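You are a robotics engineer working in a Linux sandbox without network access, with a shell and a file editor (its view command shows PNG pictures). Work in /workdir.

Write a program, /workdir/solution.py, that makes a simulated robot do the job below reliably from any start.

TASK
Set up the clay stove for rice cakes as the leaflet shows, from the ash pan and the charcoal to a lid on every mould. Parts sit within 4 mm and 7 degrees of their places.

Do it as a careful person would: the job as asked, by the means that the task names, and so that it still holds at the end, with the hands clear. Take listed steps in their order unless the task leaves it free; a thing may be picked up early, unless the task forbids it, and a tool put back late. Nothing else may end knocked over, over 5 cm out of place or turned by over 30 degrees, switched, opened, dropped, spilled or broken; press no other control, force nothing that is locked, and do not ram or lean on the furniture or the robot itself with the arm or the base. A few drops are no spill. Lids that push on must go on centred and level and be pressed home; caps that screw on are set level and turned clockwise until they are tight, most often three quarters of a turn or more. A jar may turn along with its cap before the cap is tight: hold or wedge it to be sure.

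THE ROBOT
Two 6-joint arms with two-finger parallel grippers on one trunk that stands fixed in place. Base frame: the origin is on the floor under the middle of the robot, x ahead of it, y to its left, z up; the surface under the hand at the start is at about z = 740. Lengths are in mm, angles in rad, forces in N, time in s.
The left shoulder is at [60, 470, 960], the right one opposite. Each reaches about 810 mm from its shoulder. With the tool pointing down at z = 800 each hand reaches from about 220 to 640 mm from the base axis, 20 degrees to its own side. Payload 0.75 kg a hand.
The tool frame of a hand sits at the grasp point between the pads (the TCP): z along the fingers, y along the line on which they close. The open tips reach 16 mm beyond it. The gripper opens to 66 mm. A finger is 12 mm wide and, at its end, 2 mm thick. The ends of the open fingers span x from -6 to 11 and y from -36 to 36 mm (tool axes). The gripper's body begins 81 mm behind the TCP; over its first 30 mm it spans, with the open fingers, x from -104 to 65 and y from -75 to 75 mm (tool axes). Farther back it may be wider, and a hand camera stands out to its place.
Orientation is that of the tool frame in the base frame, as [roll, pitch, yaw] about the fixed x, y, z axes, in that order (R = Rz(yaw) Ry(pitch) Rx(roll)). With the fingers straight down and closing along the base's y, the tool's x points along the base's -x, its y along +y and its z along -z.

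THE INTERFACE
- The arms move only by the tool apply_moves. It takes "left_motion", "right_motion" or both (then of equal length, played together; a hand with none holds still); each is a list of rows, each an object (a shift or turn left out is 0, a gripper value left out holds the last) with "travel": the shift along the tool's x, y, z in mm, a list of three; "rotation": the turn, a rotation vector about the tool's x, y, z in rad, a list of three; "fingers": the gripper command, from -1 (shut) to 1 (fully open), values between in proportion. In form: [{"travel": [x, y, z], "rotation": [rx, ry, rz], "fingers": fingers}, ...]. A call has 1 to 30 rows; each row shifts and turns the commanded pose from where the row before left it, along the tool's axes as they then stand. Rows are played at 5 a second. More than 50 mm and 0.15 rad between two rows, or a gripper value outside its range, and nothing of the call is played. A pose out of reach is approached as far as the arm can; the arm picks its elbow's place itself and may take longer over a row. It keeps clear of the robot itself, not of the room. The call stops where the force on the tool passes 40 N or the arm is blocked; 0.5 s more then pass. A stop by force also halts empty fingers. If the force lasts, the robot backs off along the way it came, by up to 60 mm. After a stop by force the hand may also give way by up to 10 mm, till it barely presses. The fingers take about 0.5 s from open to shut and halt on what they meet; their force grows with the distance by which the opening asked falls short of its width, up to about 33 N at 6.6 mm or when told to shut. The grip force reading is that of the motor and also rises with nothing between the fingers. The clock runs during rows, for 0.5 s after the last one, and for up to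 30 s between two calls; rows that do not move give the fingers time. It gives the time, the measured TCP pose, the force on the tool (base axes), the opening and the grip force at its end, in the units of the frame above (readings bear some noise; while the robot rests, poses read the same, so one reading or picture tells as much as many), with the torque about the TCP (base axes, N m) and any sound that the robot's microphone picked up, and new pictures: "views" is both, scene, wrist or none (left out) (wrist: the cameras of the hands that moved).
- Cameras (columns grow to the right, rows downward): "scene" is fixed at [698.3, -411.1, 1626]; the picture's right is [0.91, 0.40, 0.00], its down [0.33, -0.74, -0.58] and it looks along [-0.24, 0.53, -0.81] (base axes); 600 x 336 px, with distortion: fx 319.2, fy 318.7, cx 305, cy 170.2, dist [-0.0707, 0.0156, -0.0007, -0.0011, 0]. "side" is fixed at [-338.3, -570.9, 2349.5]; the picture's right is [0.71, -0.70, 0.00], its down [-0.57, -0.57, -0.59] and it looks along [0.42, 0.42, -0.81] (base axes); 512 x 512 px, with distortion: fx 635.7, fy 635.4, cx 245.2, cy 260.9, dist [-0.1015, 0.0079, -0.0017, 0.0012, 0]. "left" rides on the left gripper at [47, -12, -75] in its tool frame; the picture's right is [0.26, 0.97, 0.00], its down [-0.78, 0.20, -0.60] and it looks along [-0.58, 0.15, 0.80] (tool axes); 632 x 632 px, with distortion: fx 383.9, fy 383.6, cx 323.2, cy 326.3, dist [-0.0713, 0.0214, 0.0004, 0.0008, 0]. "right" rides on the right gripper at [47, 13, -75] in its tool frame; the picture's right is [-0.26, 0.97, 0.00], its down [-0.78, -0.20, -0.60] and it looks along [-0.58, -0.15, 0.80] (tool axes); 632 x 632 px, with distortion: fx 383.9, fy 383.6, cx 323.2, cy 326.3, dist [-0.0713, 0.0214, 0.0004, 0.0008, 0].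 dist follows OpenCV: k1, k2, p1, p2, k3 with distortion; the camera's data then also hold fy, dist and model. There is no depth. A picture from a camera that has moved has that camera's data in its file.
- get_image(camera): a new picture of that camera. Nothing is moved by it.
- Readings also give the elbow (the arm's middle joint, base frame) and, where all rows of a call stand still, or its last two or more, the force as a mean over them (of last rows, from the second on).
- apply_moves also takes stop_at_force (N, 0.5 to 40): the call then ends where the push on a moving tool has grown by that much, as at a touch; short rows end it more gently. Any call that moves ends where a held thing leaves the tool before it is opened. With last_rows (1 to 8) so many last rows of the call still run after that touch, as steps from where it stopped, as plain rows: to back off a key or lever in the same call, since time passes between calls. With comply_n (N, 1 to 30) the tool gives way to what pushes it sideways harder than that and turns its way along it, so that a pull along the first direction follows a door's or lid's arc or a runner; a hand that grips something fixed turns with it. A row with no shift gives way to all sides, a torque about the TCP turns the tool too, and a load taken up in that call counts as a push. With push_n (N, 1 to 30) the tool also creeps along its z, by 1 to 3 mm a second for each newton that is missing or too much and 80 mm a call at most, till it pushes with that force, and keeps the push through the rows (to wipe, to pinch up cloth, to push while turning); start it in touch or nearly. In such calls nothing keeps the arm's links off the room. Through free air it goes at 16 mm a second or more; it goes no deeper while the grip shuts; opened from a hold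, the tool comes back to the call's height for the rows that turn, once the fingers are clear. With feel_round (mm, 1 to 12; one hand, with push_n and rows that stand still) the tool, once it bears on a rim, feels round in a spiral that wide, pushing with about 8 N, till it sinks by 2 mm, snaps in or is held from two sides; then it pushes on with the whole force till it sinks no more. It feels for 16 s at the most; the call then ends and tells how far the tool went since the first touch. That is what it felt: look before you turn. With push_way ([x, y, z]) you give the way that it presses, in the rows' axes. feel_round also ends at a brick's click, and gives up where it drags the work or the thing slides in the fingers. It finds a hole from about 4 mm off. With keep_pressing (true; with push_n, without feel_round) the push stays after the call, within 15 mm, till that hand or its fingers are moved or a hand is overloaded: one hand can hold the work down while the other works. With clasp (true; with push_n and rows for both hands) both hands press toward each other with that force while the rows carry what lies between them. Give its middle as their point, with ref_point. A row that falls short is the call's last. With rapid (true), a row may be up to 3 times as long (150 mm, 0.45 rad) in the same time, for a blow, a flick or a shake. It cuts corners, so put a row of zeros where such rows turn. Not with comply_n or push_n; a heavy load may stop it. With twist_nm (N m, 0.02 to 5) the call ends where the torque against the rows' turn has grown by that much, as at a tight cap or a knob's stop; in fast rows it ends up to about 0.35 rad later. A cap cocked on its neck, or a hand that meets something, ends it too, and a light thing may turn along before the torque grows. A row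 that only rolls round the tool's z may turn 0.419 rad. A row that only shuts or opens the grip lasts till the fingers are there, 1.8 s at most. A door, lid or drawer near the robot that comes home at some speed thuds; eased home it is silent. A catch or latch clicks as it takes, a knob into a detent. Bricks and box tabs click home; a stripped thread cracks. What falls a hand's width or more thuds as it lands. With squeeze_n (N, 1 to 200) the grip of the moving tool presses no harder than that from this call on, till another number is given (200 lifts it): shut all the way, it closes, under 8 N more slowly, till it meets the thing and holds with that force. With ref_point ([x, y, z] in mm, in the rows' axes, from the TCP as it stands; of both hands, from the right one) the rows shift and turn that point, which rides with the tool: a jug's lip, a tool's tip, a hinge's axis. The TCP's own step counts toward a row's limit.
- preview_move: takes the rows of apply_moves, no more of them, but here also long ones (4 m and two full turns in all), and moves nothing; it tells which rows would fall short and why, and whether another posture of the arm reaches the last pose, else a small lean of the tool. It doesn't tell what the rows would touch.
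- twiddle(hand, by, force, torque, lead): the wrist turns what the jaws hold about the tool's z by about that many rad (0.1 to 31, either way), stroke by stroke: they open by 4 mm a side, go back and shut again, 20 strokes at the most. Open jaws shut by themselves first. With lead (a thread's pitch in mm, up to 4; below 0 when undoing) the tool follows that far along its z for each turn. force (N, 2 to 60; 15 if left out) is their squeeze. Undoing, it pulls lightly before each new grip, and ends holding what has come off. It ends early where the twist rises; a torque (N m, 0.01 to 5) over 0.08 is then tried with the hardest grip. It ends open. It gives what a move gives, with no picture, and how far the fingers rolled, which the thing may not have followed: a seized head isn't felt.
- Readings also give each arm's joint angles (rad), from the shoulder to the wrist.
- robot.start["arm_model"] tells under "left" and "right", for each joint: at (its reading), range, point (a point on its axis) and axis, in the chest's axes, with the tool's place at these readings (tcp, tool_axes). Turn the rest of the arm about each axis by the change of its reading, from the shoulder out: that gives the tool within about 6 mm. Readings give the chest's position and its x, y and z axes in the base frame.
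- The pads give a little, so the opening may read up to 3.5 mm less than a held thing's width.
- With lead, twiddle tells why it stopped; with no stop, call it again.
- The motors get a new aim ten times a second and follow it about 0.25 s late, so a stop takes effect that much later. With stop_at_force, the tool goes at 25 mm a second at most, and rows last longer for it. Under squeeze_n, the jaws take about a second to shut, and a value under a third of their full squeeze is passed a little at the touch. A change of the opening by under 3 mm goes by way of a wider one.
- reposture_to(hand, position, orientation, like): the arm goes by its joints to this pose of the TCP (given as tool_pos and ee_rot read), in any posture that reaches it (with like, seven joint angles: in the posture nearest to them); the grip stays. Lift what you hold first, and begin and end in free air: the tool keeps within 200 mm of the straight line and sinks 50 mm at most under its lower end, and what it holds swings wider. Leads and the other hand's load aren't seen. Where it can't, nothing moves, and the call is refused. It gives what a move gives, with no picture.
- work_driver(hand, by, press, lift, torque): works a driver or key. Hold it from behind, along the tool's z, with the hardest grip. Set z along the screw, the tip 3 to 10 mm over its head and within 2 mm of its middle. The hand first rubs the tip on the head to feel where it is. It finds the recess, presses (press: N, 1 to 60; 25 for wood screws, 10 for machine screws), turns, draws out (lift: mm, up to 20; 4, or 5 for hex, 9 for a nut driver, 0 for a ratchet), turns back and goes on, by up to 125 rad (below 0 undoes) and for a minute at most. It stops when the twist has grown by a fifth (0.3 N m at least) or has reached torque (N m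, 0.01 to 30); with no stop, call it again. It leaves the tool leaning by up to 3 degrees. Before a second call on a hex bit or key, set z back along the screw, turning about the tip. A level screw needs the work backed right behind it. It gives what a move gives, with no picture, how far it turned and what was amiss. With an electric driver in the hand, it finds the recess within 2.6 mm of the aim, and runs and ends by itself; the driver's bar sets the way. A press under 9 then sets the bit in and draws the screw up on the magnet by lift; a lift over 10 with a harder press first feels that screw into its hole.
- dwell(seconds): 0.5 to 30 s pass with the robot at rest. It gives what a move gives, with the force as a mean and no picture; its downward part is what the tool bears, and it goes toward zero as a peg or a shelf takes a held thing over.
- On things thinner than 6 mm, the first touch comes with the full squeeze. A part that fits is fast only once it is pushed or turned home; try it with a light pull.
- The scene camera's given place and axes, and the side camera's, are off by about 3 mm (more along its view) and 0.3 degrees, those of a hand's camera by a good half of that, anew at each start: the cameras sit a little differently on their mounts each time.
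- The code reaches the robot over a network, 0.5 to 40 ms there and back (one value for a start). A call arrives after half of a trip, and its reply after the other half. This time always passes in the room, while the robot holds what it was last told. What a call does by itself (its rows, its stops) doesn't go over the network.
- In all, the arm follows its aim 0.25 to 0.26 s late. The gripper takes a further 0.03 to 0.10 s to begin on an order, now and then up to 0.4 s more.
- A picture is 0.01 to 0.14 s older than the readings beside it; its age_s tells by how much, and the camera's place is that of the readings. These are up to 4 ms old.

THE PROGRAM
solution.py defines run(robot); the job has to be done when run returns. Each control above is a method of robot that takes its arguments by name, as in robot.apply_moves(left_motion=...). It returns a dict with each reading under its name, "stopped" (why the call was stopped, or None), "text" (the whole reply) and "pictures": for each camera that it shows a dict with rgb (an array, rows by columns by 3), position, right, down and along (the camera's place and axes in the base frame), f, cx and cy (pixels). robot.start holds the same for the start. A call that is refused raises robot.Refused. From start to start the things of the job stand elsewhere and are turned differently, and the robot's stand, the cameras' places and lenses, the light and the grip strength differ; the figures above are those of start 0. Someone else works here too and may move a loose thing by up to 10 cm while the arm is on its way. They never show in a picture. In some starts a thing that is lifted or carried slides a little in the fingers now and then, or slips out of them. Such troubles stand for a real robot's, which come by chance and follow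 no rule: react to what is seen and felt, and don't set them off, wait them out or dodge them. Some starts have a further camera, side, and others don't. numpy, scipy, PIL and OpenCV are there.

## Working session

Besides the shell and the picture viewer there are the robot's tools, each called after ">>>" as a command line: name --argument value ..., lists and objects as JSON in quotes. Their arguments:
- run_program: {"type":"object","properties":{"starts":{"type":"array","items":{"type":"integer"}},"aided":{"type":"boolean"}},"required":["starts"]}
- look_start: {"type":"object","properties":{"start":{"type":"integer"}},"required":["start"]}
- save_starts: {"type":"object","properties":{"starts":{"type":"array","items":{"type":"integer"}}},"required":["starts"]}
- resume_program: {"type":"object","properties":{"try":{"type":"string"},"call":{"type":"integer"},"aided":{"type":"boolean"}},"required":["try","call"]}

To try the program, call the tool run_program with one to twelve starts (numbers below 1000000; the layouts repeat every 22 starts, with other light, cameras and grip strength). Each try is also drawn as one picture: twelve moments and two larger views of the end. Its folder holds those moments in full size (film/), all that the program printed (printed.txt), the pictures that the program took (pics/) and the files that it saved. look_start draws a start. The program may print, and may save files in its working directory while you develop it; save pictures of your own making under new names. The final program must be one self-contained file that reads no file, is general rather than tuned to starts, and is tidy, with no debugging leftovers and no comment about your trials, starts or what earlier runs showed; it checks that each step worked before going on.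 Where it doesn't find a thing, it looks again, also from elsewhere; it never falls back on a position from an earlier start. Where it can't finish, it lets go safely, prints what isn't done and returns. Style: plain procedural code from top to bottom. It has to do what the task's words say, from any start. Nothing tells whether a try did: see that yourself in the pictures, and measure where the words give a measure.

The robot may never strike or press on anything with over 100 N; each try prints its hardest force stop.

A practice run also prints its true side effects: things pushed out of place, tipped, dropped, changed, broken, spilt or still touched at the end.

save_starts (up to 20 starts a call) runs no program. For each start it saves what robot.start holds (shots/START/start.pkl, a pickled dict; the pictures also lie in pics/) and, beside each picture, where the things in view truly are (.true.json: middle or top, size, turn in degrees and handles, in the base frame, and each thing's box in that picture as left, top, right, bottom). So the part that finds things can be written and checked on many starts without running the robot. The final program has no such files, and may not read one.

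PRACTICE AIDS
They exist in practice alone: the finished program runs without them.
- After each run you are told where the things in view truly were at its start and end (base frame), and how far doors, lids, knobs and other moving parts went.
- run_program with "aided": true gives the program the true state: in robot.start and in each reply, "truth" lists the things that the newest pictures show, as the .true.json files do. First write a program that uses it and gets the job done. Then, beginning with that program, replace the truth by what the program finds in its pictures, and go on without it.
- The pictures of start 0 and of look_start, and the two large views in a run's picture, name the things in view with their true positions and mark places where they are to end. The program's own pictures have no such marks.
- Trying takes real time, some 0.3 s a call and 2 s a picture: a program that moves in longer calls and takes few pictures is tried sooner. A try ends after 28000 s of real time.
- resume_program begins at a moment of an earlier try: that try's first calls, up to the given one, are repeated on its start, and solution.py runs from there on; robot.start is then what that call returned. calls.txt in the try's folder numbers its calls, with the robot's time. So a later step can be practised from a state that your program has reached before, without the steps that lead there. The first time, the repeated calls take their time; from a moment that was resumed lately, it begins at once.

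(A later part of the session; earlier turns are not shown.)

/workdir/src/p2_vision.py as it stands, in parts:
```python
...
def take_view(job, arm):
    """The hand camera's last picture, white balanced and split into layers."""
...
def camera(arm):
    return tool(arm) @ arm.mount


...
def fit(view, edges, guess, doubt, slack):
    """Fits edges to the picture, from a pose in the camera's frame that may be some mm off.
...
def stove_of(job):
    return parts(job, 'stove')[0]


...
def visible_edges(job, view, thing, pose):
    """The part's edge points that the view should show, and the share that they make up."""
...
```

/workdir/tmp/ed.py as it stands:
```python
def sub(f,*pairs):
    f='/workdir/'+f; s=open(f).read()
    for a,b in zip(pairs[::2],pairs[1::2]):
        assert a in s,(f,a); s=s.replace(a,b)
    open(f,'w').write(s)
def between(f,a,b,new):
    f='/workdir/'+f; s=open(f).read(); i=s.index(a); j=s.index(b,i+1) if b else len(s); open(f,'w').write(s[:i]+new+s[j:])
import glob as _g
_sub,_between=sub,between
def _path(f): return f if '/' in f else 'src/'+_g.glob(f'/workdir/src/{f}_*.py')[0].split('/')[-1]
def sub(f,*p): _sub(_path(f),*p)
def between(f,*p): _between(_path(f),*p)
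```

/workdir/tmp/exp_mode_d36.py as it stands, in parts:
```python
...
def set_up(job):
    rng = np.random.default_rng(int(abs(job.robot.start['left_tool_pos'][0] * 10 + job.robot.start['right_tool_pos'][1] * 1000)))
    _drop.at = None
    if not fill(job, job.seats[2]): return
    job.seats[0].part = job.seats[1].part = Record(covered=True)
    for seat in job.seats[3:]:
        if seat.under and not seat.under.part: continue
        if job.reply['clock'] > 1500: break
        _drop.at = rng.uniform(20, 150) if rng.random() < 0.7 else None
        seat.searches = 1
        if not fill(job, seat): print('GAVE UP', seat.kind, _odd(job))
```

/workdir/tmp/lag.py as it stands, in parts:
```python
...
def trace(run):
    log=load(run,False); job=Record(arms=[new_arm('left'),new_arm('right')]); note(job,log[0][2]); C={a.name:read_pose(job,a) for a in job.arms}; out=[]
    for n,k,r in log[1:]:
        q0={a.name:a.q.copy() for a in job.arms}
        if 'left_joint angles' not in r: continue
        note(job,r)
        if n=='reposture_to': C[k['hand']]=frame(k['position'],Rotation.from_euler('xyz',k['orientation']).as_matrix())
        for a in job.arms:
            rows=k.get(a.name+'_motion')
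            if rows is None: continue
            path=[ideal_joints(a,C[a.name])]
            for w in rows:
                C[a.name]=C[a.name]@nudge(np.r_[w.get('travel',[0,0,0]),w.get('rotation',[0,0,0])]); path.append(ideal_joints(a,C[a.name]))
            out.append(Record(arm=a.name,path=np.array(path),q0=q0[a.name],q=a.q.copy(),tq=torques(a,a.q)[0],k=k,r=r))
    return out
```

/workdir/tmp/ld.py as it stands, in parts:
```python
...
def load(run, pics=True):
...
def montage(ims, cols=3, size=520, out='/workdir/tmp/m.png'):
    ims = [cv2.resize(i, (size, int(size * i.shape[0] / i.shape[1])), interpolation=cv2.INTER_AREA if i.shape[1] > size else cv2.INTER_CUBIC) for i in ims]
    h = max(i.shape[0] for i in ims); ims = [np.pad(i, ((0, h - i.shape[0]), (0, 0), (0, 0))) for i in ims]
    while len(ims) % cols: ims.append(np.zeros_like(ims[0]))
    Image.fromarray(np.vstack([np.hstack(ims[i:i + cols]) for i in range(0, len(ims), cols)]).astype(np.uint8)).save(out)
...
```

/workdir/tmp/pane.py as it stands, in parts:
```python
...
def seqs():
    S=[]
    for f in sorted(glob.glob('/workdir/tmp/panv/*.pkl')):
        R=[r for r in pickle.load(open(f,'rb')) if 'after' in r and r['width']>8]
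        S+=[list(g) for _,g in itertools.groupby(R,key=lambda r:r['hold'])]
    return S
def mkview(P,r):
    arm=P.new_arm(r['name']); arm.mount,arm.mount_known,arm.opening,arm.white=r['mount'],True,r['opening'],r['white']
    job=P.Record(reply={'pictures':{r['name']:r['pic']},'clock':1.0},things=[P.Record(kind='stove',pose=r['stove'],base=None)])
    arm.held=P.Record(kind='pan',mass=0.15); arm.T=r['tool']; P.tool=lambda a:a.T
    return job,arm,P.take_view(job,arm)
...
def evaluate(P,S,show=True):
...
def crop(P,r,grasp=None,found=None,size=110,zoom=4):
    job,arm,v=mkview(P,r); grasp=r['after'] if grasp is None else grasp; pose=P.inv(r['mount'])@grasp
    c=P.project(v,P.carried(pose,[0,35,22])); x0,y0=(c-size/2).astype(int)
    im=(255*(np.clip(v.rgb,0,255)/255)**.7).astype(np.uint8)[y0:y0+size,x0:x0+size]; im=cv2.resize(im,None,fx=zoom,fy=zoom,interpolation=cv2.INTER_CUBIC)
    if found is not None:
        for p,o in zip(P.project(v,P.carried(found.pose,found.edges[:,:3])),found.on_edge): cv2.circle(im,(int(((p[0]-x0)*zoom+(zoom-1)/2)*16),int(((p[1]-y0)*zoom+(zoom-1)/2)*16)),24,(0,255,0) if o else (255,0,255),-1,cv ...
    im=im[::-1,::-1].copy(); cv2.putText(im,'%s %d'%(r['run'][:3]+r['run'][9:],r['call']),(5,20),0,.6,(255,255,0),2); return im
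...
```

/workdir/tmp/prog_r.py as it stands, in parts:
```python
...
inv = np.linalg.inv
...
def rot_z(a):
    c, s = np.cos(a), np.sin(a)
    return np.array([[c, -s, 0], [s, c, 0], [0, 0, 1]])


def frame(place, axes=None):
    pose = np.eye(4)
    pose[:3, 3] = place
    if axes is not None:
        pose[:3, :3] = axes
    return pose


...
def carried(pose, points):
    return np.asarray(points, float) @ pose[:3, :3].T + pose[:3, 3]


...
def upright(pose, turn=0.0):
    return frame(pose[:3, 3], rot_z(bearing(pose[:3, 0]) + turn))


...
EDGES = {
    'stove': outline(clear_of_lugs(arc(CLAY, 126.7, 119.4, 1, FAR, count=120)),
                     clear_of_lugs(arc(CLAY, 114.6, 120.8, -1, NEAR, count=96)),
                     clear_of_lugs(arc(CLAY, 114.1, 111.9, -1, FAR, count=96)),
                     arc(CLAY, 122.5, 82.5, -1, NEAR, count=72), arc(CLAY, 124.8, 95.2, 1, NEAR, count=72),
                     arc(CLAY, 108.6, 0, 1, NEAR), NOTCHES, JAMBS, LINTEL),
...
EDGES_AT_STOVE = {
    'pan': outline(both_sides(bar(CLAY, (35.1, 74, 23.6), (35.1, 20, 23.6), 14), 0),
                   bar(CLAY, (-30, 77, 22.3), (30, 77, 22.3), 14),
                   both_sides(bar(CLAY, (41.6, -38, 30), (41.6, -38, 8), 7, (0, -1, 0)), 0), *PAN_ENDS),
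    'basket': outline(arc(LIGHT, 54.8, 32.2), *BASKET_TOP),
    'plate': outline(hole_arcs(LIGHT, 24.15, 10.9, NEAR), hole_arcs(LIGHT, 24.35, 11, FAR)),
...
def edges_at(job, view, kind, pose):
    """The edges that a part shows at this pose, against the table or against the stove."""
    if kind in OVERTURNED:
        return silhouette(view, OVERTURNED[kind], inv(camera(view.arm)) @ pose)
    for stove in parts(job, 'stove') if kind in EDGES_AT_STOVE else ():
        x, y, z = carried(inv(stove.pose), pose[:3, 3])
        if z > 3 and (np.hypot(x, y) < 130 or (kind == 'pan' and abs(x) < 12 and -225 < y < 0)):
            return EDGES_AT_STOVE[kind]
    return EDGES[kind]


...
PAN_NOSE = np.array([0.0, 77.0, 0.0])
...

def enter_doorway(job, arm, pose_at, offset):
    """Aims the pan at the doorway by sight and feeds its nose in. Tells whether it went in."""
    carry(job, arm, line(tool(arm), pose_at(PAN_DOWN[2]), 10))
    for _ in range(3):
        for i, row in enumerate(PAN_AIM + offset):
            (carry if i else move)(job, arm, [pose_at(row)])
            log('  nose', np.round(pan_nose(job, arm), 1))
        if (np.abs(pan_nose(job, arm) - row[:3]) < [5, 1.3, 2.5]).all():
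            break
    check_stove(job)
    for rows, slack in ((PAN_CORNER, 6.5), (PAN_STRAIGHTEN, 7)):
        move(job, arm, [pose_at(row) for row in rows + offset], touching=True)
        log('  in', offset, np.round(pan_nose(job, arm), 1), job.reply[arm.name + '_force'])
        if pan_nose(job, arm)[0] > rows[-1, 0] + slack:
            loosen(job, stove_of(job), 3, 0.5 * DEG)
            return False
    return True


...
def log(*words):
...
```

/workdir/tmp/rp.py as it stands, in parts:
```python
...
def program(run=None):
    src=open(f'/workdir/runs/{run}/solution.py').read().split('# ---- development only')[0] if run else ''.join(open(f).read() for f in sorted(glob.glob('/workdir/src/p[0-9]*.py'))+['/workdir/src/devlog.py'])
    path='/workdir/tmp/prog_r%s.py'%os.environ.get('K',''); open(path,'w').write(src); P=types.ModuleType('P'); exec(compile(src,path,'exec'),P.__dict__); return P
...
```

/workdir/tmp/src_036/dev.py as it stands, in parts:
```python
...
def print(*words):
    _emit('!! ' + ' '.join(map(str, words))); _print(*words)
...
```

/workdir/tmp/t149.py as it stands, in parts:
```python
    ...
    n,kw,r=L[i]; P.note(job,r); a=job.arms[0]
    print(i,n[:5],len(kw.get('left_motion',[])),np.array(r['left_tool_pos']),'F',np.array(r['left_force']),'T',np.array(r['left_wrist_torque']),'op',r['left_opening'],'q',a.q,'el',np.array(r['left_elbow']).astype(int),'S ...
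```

View /workdir/tmp/m.png

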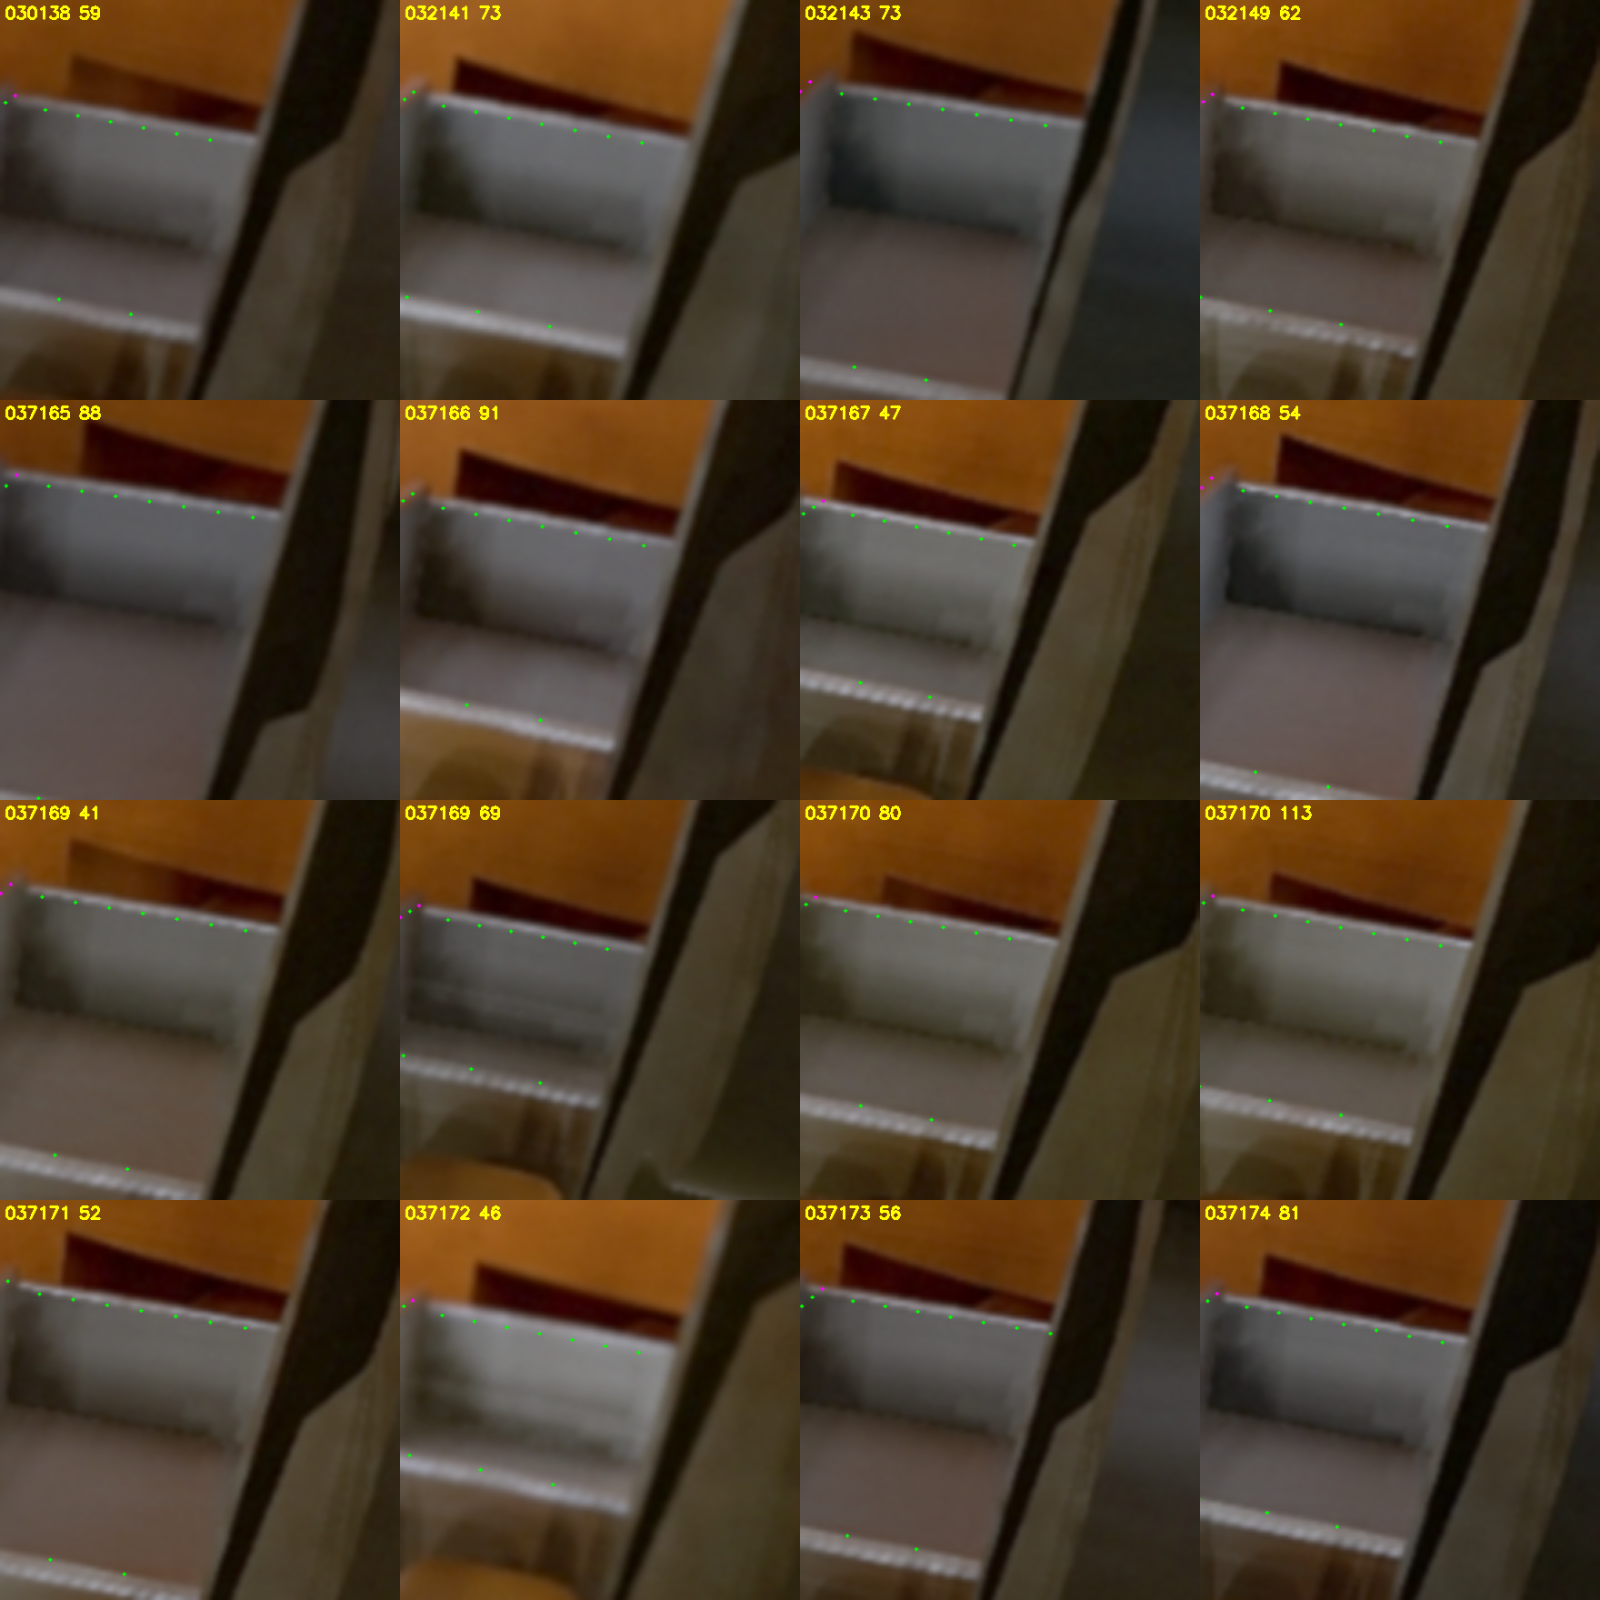

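```bash
cd /workdir/tmp && cat > pane2.py <<'EOF'
from pane import *
P=program(); S=seqs()
def edges_at(job, view, kind, pose):
    x, y, z = P.carried(P.inv(job.things[0].pose), pose[:3, 3])
    return P.EDGES_AT_STOVE[kind] if z > 3 and abs(x) < 28 and -225 < y < 0 and z<30 else P.EDGES[kind]
P.edges_at=edges_at
evaluate(P,S)
ims=[crop(P,s[k],s[k]['new'],s[k]['found'],size=170,zoom=3) for s in [s for s in S if len(s)>4][-5:] for k in (1,2,4)]
montage(ims,cols=3,size=420)
EOF
sed -i 's/\[0,35,22\]/[0,40,22]/; s/x0,y0=(c-size\/2).astype(int)/x0,y0=(c-size\/2+[25,0]).astype(int)/' pane.py; python pane2.py
```

```text
023_start92 68 (0.3 0.8|100) (0.6 0.1|100) (2.6 -0.4|96) (2.2 -0.4|97) (2.4 -0.4|90)
023_start99 64 (1.2 1.4|92) (1.5 0.8|100) (3.5 0.4|91) (3.7 0.5|94) (3.6 0.5|94)
024_start109 75 (0.2 -0.0|90) (-0.4 -0.0|100) (1.5 -0.4|100) (1.5 -0.5|93) (1.4 -0.5|96)
029_start120 63 (6.2 0.8|91) (6.3 0.9|73) (2.3 0.5|100) (3.2 0.4|100) (3.2 0.4|90) (-0.5 5.1|90) (-0.6 5.0|93) (-0.6 5.0|93) (0.2 5.0|90) (-0.2 5.0|96) (-0.1 5.0|90) (0.3 4.9|90) (1.1 11.3|93) (1.4 11.4|85) (1.5 11.4|88) (0.6 17.7|94) (2.2 17.7|93) (2.2 17.7|91) (1.2 18.0|82) (0.8 17.7|87) (2.6 17.7|93) (2.5 17.7|91) (1.9 23.1|85) (0.1 23.1|94) (2.1 23.1|91) (2.2 23.1|91) (2.1 23.0|82) (2.1 23.0|85) (2.1 23.0|91)
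029_start125 37 (0.5 0.7|100) (1.2 10.1|69) (3.3 5.7|97) (2.9 5.7|88) (2.9 5.7|86)
029_start129 55 (0.0 -0.1|96) (-0.2 -3.5|100) (2.3 -4.1|94) (2.3 -4.0|94) (2.4 -4.0|94) (2.4 -4.1|94) (2.4 -4.1|94)
030_start120 62 (5.2 0.6|87) (4.7 0.7|76) (2.6 0.2|90) (2.6 0.1|97) (2.5 0.1|97) (2.4 0.1|97) (2.4 0.0|100) (2.3 0.1|100) (2.5 0.1|97)
030_start132 61 (-1.8 0.0|92) (-1.0 -0.3|100) (1.4 -0.9|91) (1.5 -0.9|94) (1.5 -0.9|94) (1.3 2.7|83) (1.3 2.7|88) (1.2 2.7|94)
030_start133 86 (0.6 -0.4|96) (0.5 -0.3|100) (1.9 -0.7|96) (2.3 -0.8|97) (2.5 -0.8|94) (2.2 3.8|91) (2.2 3.8|91) (2.4 3.8|85)
030_start133 114 (0.9 -2.2|95) (0.9 -2.2|100) (2.4 -2.6|96) (2.4 -2.6|97) (2.2 -2.7|94) (1.3 -0.4|97) (1.2 -0.4|97) (1.6 -0.4|97)
030_start134 51 (-0.6 0.2|96) (-3.2 -11.6|85)
030_start134 67 (0.2 1.2|95) (-1.1 -6.2|100) (-0.1 -6.5|100) (0.0 -6.5|100) (-0.0 -6.6|100) (-0.2 -6.5|100) (-0.3 -6.6|100) (-0.2 -6.6|100) (-0.1 -6.6|100)
030_start136 60 (-0.2 0.7|96) (0.3 0.2|100) (2.5 -0.2|94) (2.4 -0.3|80) (2.4 -0.3|82)
032_start143 67 (-1.2 -0.0|92) (-1.0 3.7|100) (1.3 3.2|91) (1.4 3.2|94) (1.3 3.3|88)
032_start149 56 (-0.6 -6.5|95) (-0.6 4.3|100) (0.1 3.8|93) (0.4 3.8|90) (1.6 3.7|96)
037_start165 82 (-0.7 0.8|92) (0.6 -1.2|76) (-0.1 7.1|91) (-0.1 7.0|94) (-0.1 7.0|91)
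037_start166 72 (2.2 2.3|91) (-1.3 39.5|100)
037_start167 41 (-2.1 0.8|100) (-1.0 0.4|100) (2.0 -4.5|96) (3.0 -4.6|96) (2.2 -4.6|100) (2.5 -4.6|96) (2.1 -4.6|96)
037_start168 49 (-0.1 2.2|100) (0.3 1.6|100) (2.9 1.0|94) (2.9 1.0|94) (2.9 1.0|97) (2.8 1.0|91) (3.0 1.0|94)
037_start170 75 (0.6 -0.4|87) (0.4 -0.4|100) (1.4 -0.9|96) (0.9 -0.9|96) (1.1 -1.0|90) (2.3 -0.9|96) (0.8 -1.0|94) (2.2 -1.0|96) (0.9 -1.0|94) (0.9 4.9|100) (1.0 4.9|100) (0.9 4.9|100)
037_start170 108 (1.0 0.9|100) (1.1 0.9|100) (1.6 0.4|97) (1.8 0.3|94) (2.8 0.4|97) (2.5 5.0|97) (2.5 4.9|91) (2.3 4.9|91) (2.3 4.8|91) (2.4 4.8|91)
037_start172 41 (1.8 0.1|96) (-0.1 -10.4|95) (1.3 -10.3|87) (1.3 -10.3|90) (2.9 -10.4|97) (3.1 -10.3|90) (3.1 -10.4|93)
037_start173 50 (-1.1 0.2|100) (-3.9 -5.3|80) (2.0 -5.7|100) (2.2 -5.8|96) (2.1 -5.8|96)
jump side [0.3  1.5  2.55 5.86] rise [ 0.06  0.64  6.34 37.27] support [0.69 0.8  0.86 0.95]
```

View /workdir/tmp/m.png

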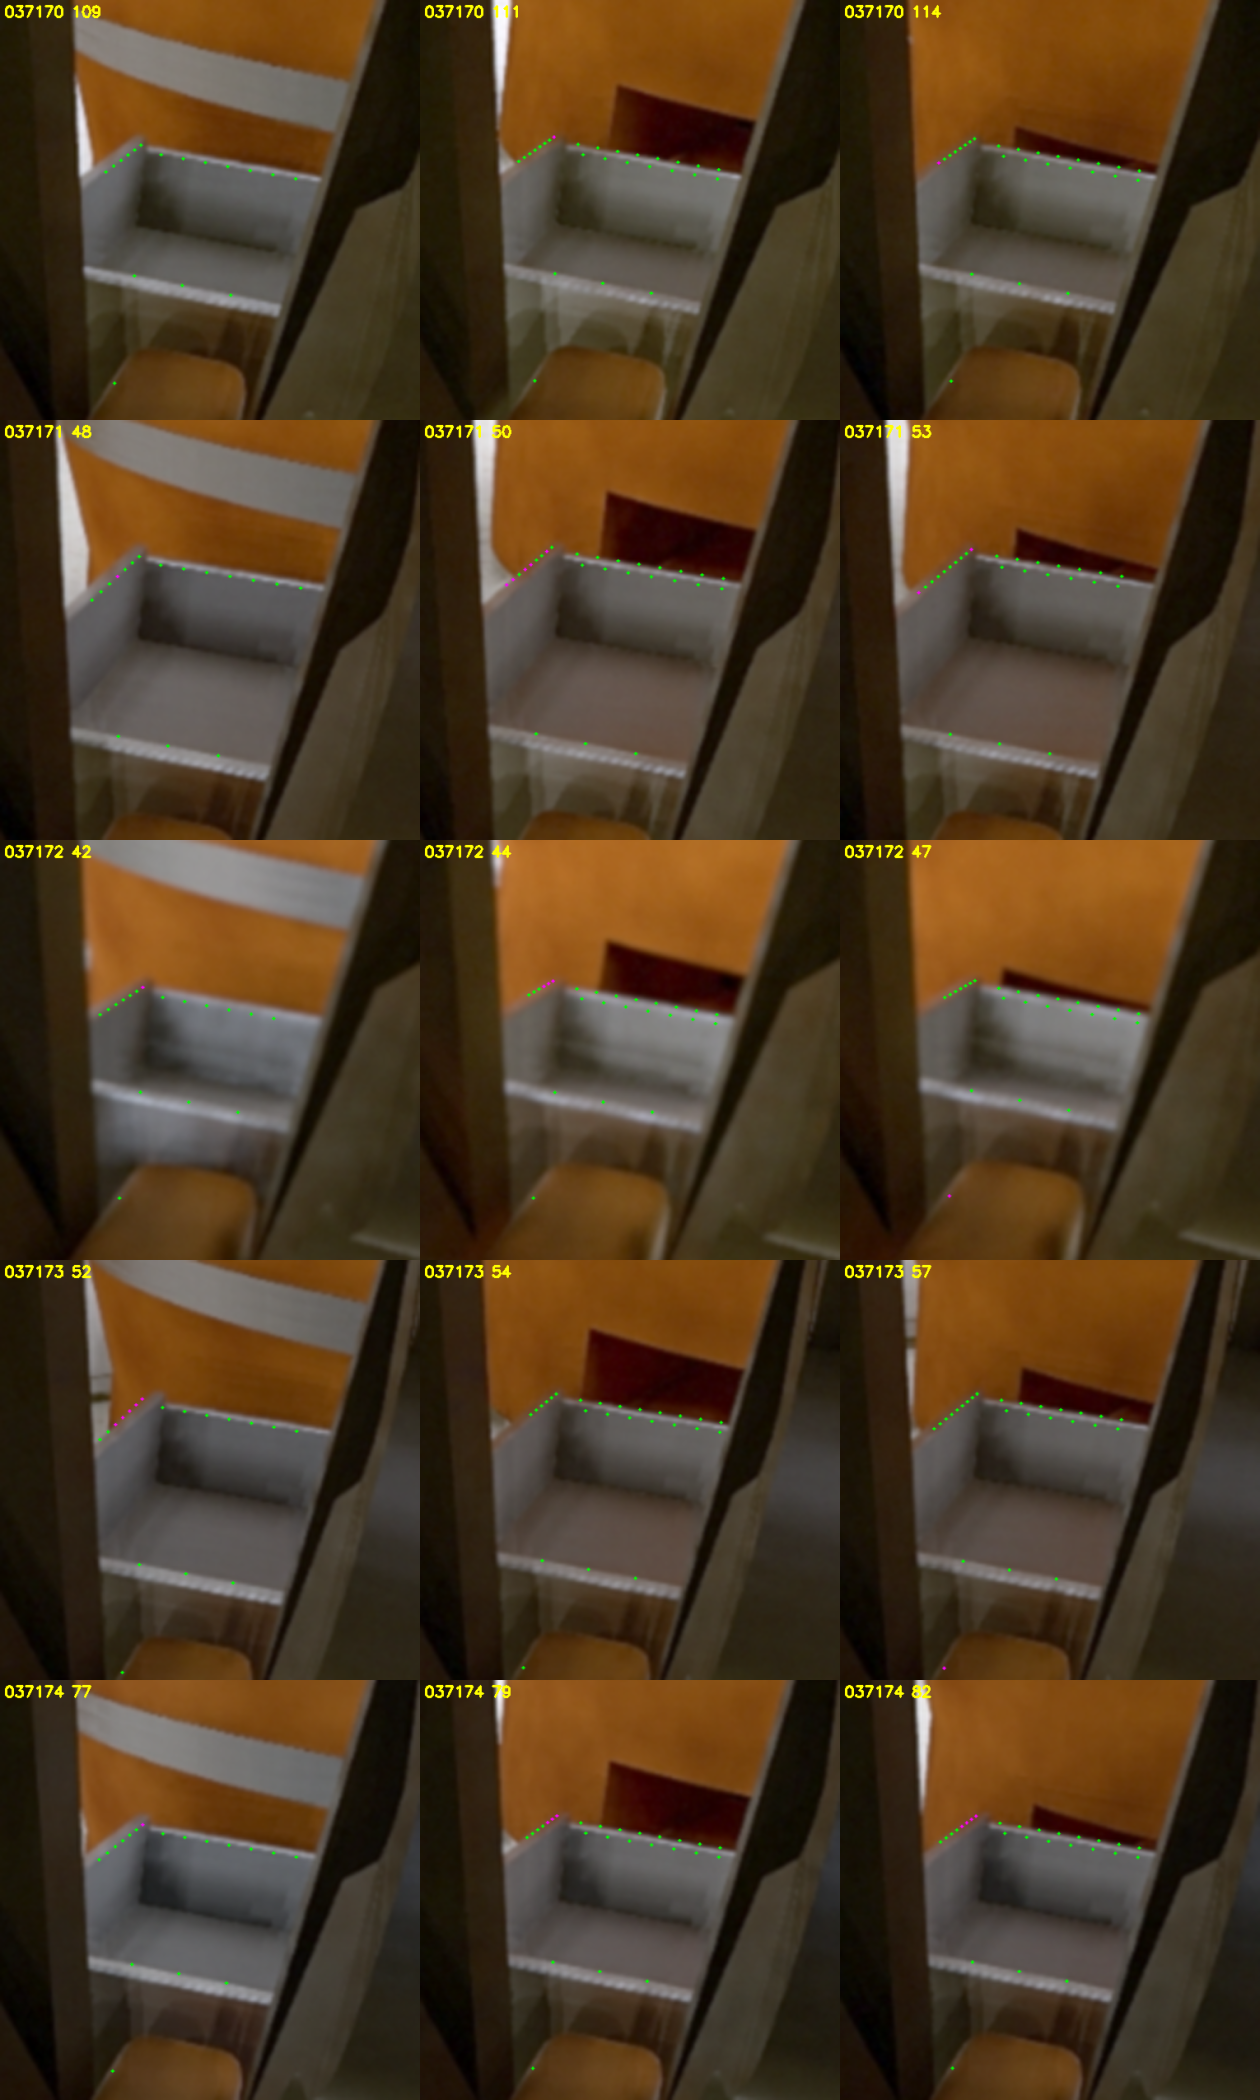

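```bash
cd /workdir/tmp && python - <<'EOF'
from ed import *
sub('p2','''        x, y, z = carried(inv(stove.pose), pose[:3, 3])
        if z > 3 and (np.hypot(x, y) < 130 or (kind == 'pan' and abs(x) < 12 and -225 < y < 0)):
''','''        (x, y, z), (side, ahead, _) = carried(inv(stove.pose) @ pose, [(0, 0, 0), PAN_NOSE])
        if z > 3 and (np.hypot(x, y) < 130 or (kind == 'pan' and abs(side) < 16 and -150 < ahead < 0)):
''')
EOF
cat > pane3.py <<'EOF'
from pane import *
P=program(); S=seqs()
evaluate(P,S,show=False)
A=[]
for s in S:
    for k,r in enumerate(s):
        T={t['name'].split()[-1]:t for t in r['truth'] or []}
        if 'pan' not in T or 'stove' not in T: continue
        st=P.frame([*T['stove']['centre'][:2],740],P.rot_z(np.radians(T['stove']['yaw']))); pan=P.frame(T['pan']['centre'],P.rot_z(np.radians(T['pan']['yaw'])))
        true=P.carried(P.inv(st)@pan,[0,75.8,0])
        if not(-150<true[1]<-100 and abs(true[0])<20): continue
        e=[P.carried(P.inv(P.upright(r['stove']))@r['tool']@g,P.PAN_NOSE) for g in (r['after'],r['new'])]
        A.append([k,true[2]>45,*(e[0]-true)[:2],*(e[1]-true)[:2],true[0],true[1]])
A=np.array(A,float)
for name,m in (('high',A[:,1]==1),('low',A[:,1]==0)):
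    print(name,m.sum(),'old side %.2f±%.2f along %.2f±%.2f | new side %.2f±%.2f along %.2f±%.2f'%tuple(np.c_[A[m,2:6].mean(0),A[m,2:6].std(0)].ravel()),'true side',np.percentile(A[m,6],[5,50,95]).round(1))
EOF
python pane3.py
```

```text
jump side [0.27 1.31 2.05 3.68] rise [ 0.07  0.98  6.41 37.27] support [0.71 0.85 0.88 0.96]
high 60 old side 0.36±1.39 along 0.21±1.18 | new side 0.74±1.21 along 0.20±0.97 true side [-6.4 -2.9  1.4]
low 218 old side 0.59±4.86 along 0.54±1.72 | new side -0.02±5.15 along 0.54±1.16 true side [-8.6 -3.4  9.1]
```

```bash
cd /workdir/tmp && cat >> pane3.py <<'EOF'
m=A[:,1]==0
print('old side',np.percentile(A[m,2],[2,10,25,50,75,90,98]).round(1)); print('new side',np.percentile(A[m,4],[2,10,25,50,75,90,98]).round(1))
EOF
python pane3.py | tail -2; grep -h "  in " ../runs/0[23]*/dev.txt | awk '{ $1=""; print }' | python -c "
import sys,re,numpy as np
R=[]
for l in sys.stdin:
    g=re.findall(r'\[([^\]]*)\]',l)
    if len(g)>=2: R.append([*map(float,g[-2].split()),*map(float,g[-1].split(','))])
R=np.array(R)
for n,m in (('corner',R[:,0]>100),('straight',R[:,0]<=100)):
    print(n,m.sum(),'out',np.percentile(R[m,0],[0,10,50,80,90,95,100]).round(1),'|F|',np.percentile(np.hypot(R[m,3],R[m,4]),[0,10,50,80,90,95,100]).round(1))
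"; grep -c "did not go" ../runs/0[23]*/printed.txt | grep -v ":0"
```

```text
old side [-12.9  -6.1  -0.7   1.1   4.3   5.2   6.2]
new side [-15.8 -10.7   0.5   1.5   2.5   3.4   4.6]
corner 86 out [102.6 103.6 105.  106.7 113.6 116.2 119.6] |F| [ 2.   3.5  9.4 14.7 17.8 18.6 20.6]
straight 72 out [85.  85.7 87.3 88.2 89.2 89.6 98.3] |F| [ 6.   6.7  8.3 10.6 12.8 14.1 21. ]
../runs/030_start133/printed.txt:1
../runs/037_start170/printed.txt:1
```

```bash
cd /workdir/tmp && python - <<'EOF'
from ed import *
sub('p2','(35.1, 74, 23.6), (35.1, 20, 23.6)','(34.2, 74, 23.6), (34.2, 20, 23.6)')
import pickle,numpy as np
for r in ('037_start165','037_start172'):
    L=pickle.load(open(f'/workdir/runs/{r}/log.pkl','rb'))
    for i,e in enumerate(L):
        if 'force' in str(e[2].get('stopped')):
            print(r,i,e[2]['stopped'][:60])
            for k in range(i-3,i+3):
                T={t['name'].split()[-1]:t for t in L[k][2].get('truth') or []}
                print('  ',k,L[k][0][:6],len(L[k][1].get('left_motion',L[k][1].get('right_motion',[]))),L[k][2]['left_tool_pos'],L[k][2]['left_force'],L[k][2]['left_opening'],np.round(L[k][2]['left_joint angles'],2),[(n,T[n]['centre'],T[n]['yaw'],T[n]['tilt']) for n in ('stove','plate') if n in T])
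EOF
python pane3.py | tail -4;  grep -v "sits\|lugs\|sink" ../runs/037_start165/dev.txt | cut -c1-190 | head -24;  awk '$1>=76 && $1<=125' ../runs/037_start172/dev.txt | cut -c1-170 | grep -v "sits\|lugs"; awk '$1>=74 && $1<=125' ../runs/037_start170/dev.txt | cut -c1-120 | grep -v "sits\|lugs\|hold"
```

```text
037_start165 49 stopped in row 2 (left hand): the force on the tool passed i
   46 apply_ 3 [468.2, 74.4, 871.3] [1.9, -3.7, 4.3] 36.1 [ 0.85  0.76  0.    1.06 -0.25  1.19  1.09] [('stove', [443.0, 195.0, 800.0], -153.0, 0), ('plate', [498.0, 471.0, 745.0], -86.0, 0)]
   47 apply_ 1 [468.8, 75.2, 870.7] [2.4, -1.8, 7.0] 12.8 [ 0.85  0.76  0.    1.06 -0.26  1.2   1.08] [('stove', [443.0, 195.0, 800.0], -153.0, 0), ('plate', [498.0, 471.0, 745.0], -86.0, 0)]
   48 apply_ 6 [494.2, 53.2, 870.6] [-24.8, 30.5, 4.1] 12.7 [ 0.85  0.96  0.    0.68 -0.25  1.4   1.06] [('stove', [456.0, 170.0, 800.0], -147.0, 0), ('plate', [498.0, 471.0, 745.0], -86.0, 0)]
   49 apply_ 2 [495.0, 52.3, 870.7] [11.9, -13.9, 7.1] 12.8 [ 0.85  0.97  0.    0.65 -0.25  1.42  1.07] [('stove', [457.0, 169.0, 800.0], -147.0, 0), ('plate', [498.0, 471.0, 745.0], -86.0, 0)]
   50 apply_ 1 [494.8, 52.4, 870.8] [16.4, -18.0, -2.2] 12.8 [ 0.85  0.97  0.    0.66 -0.25  1.41  1.07] [('stove', [457.0, 169.0, 800.0], -147.0, 0), ('plate', [498.0, 471.0, 745.0], -86.0, 0)]
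   51 apply_ 1 [495.4, 51.8, 877.0] [14.6, -16.9, 0.9] 40.3 [ 0.85  0.96  0.    0.66 -0.25  1.41  1.07] [('stove', [457.0, 169.0, 800.0], -147.0, 0), ('plate', [498.0, 471.0, 745.0], -86.0, 0)]
037_start172 92 stopped in row 4 (left hand): the force on the tool passed i
   89 apply_ 23 [519.6, 136.6, 919.9] [-19.1, 16.2, -9.2] 20.6 [ 0.65  0.93  0.    0.55 -0.07  1.7  -0.9 ] [('stove', [554.0, 141.0, 800.0], -90.0, 0), ('plate', [555.0, 140.0, 904.0], 89.0, 1)]
   90 apply_ 1 [519.6, 136.5, 919.9] [-18.5, 14.1, -8.0] 20.6 [ 0.65  0.93  0.    0.55 -0.07  1.7  -0.9 ] [('stove', [554.0, 141.0, 800.0], -90.0, 0), ('plate', [555.0, 140.0, 904.0], 89.0, 1)]
   91 apply_ 4 [512.3, 139.1, 963.5] [-14.4, 12.1, -11.1] 20.6 [ 0.66  0.91  0.    0.44 -0.08  1.82 -0.91] [('stove', [554.0, 141.0, 800.0], -90.0, 0), ('plate', [548.0, 142.0, 948.0], 90.0, 1)]
   92 apply_ 27 [513.9, 147.4, 927.1] [-12.7, 8.5, -9.3] 20.6 [ 0.64  0.92  0.    0.55 -0.06  1.75 -0.83] [('stove', [554.0, 141.0, 800.0], -90.0, 0), ('plate', [548.0, 154.0, 910.0], 94.0, 2)]
   93 apply_ 1 [514.1, 146.3, 936.4] [-18.3, 14.1, -10.1] 20.6 [ 0.64  0.92  0.    0.52 -0.06  1.78 -0.83] [('stove', [554.0, 141.0, 800.0], -90.0, 0), ('plate', [549.0, 152.0, 920.0], 94.0, 1)]
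   94 apply_ 5 [505.8, 148.1, 986.3] [14.8, -9.7, -11.6] 20.5 [ 0.65  0.91  0.    0.36 -0.07  1.92 -0.85] [('stove', [554.0, 141.0, 800.0], -90.0, 0), ('plate', [540.0, 153.0, 970.0], 94.0, 1)]
high 60 old side 0.36±1.39 along 0.21±1.18 | new side -0.19±1.21 along 0.06±1.01 true side [-6.4 -2.9  1.4]
low 218 old side 0.59±4.86 along 0.54±1.72 | new side -0.92±5.17 along 0.34±1.15 true side [-8.6 -3.4  9.1]
old side [-12.9  -6.1  -0.7   1.1   4.3   5.2   6.2]
new side [-16.8 -11.7  -0.5   0.6   1.7   2.5   3.6]
11 door 0 0.7
11 turn wanted [ 89. -85.] now inf door -176
21 drag -31.0 turned -24.4 shift [-29.  37.] planned [-22.  34.] from home [-29.  37.] goal [1. 0.]
21 turn wanted [ 83. -55.] now inf door 160
31 drag -30.0 turned -21.9 shift [ 36. -22.] planned [ 16. -36.] from home [ 7. 15.] goal [1. 0.]
31 turn wanted [ 86. -40.] now inf door 138
42 drag -23.0 turned -20.2 shift [-29.  15.] planned [-27.  12.] from home [-22.  30.] goal [1. 0.]
42 turn wanted [66.  0.] now 81.0 door 118
54 drag 0.0 turned 5.9 shift [ 14. -26.] planned [ 24. -33.] from home [-8.  4.] goal [1. 0.]
54 turn wanted [ 80. -25.] now 127.0 door 124
63 drag -28.0 turned -23.1 shift [ 40. -10.] planned [ 33. -16.] from home [32. -6.] goal [1. 0.]
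63 turn wanted [58.  0.] now 73.0 door 101
64 take L t0 [] plate [502 474 740] S0.95 clock 127
65 take L t0 [] plate [502 474 740] S0.94 clock 128
70   hold L t3 [ 0.7  1.  -0.8  0.4  0.1  1.1] S0.95 op 19.4 []
71   hold L t2 [ 0.7  1.  -0.8  0.5  0.2  1.2] S1.00 op 19.4 []
76 rehearse L t20 [st87]
77 take L t22 [] pan [275 446 740] S1.00 clock 152
78 take L t22 [] pan [275 446 740] S0.95 clock 154
82   hold L t22 [-0.5  0.3  0.5  0.2  0.3  0.2] S0.92 op 13.2 []
84   hold L t20 [ 0.7 -2.9  1.  -1.6 -0.4 -0.1] S0.76 op 13.2 [st84]
86   hold L t21 [ 1.3  0.8  3.5  3.  -0.7 -1.2] S0.77 op 13.2 [st89]
87   nose [125.7   4.7  -4. ]
88   hold L t17 [ 1.3  0.8  3.5  3.  -0.8 -1.2] S0.73 op 13.2 [st93]
76   down [1.7 1.3 1. ] tips 134.0
79   down [-0.   0.8  4.3] tips 134.0
83 take L t8 [] plate [535 466 740] S0.93 clock 169
84 take L t8 [] plate [535 466 740] S0.90 clock 171
86   sink 1.4
88   hold L t9 [  2.   -0.3  -4.   -2.1 -15.3  -0.3] S0.86 op 20.4 []
89   hold L t7 [  2.4  -0.3  -4.3  -2.3 -15.5  -0.7] S0.96 op 20.6 [st72 ba100] miss:mould
89 !! the plate has swung in the fingers
92 !! the left arm was stopped: stopped in row 4 (left hand): the force on the tool passed its limit at 40 N (the readings are from after the stop); the commanded pose is
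96   hold L t8 [  2.7  -0.3  -4.4  -2.6 -15.6  -0.7] S0.89 op 20.5 [] miss:mould
104 take L t0 [] plate [468 402 740] S0.92 clock 213
105 take L t0 [] plate [468 402 740] S0.93 clock 215
107   sink -1.5
109   hold L t0 [-0.5  1.3  0.4  2.  -0.4 -1.8] S0.90 op 19.2 []
110   hold L t2 [-0.5  1.4  0.8  2.1 -0.2 -2. ] S0.90 op 19.2 [ba100]
111   hold L t2 [-0.5  1.4  0.8  2.  -0.2 -2. ] S0.90 op 19.2 [ba80]
119   down [-0.4 -0.4  0.7] tips 500.0
123 take L t8 [st97 pl91] mould [279 281 740] S1.00 clock 239
125   sink 0.4
79   nose [127.8   1.1  -6.6]
80   nose [123.1   5.1  -5.3]
81   nose [119.4   0.7  -2.4]
82   nose [124.2   0.6   1.1]
83   nose [120.2   2.    2.9]
84   nose [121.    3.1 -11.5]
85   nose [125.1   2.9  -1.2]
86   nose [121.1   2.    2.5]
87   nose [119.4   3.2  -4. ]
88   in 0 [115.9  -1.9  -4.4] [0.1, 20.6, -7.9]
91   nose [124.2   2.9  -1.9]
92   nose [123.9   1.2  -3.6]
93   nose [120.5   2.6  -3.5]
94   in [0. 0. 0. 0.] [116.3  -2.2  -2. ] [-0.3, 18.6, -8.6]
95 !! the pan did not go into the opening
100 turn wanted [49.  0.] now 64.0 door 113
101 rehearse L t26 [st73]
102 take L t28 [st90] pan [352 477 740] S0.97 clock 193
103 take L t28 [st95] pan [352 477 740] S0.91 clock 195
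105   sink -0.6
112   nose [127.    1.5  -3.1]
113   nose [121.2   4.4  -3.6]
114   nose [119.    3.5  -0.2]
115   in 0 [112.4  -0.6  -0.4] [-1.1, 15.5, -4.2]
118   nose [125.4   1.9  -2.2]
119   nose [122.    1.7  -2.6]
120   nose [121.4  -0.5  -3.5]
121   nose [127.6  -0.1  -3.5]
122   nose [121.9  -0.3  -0.4]
123   nose [119.3   0.9  -1.6]
124   in [ 0.  -1.5  0.   0. ] [103.9  -1.7   3.5] [5.8, 4.3, -7.6]
125   in [ 0.  -1.5  0.   0. ] [87.3 -1.7  3.3] [-7.6, -2.2, 2.9]
```

```bash
cd /workdir/tmp && grep -n "34.2" ../src/p2_vision.py | cut -c1-120 && python - <<'EOF'
from ed import *
sub('p4','''def enter_doorway(job, arm, pose_at, offset):''','''def stove_gave_way(job, arm):
    """How far the hand's last picture shows the stove pushed back from where the map has it."""
    view, stove = take_view(job, arm), stove_of(job)
    edges = visible_edges(job, view, stove, stove.pose)[0]
    edges = edges[edges[:, 2] > 34]
    if len(edges) < 16:
        return 0.0
    return fit(view, edges, inv(camera(arm)) @ stove.pose, np.diag([3, 20, 5, 0.01, 0.01, 0.01]) ** 2, 14).step[1]


def enter_doorway(job, arm, pose_at, offset):''')
EOF
cat > pane4.py <<'EOF'
from pane import *
P=program(); S=seqs(); R=[]
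for s in S:
    if '029_start120' in s[0]['run']: continue
    for r in s[-2:]:
        out=-P.carried(P.inv(P.upright(r['stove'])@P.PAN_HOME)@r['tool']@r['after'],P.PAN_NOSE)[1]+77
        if not 112<out<127: continue
        row=[]
        for d in (0,10,20,28):
            job,arm,v=mkview(P,r); st=job.things[0]; st.pose=r['stove']@P.frame([0,-d,0]); st.sightings=1; st.misses=0
            row.append(P.stove_gave_way(job,arm))
        R.append(row)
R=np.array(R); print(len(R)); print(np.percentile(R,[0,5,25,50,75,95,100],axis=0).round(1))
EOF
python pane4.py
```

```text
80:    'pan': outline(both_sides(bar(CLAY, (34.2, 74, 23.6), (34.2, 20, 23.6), 14), 0),
84
[[-5.7 -2.4 -5.1 -2.3]
 [-1.2 -1.2 -0.9  5.8]
 [-0.5  9.3  4.4 10.7]
 [ 0.1 10.   7.4 13.9]
 [ 0.5 10.5 19.4 17.4]
 [ 1.  11.  21.1 29.5]
 [16.1 26.  36.1 44. ]]
```

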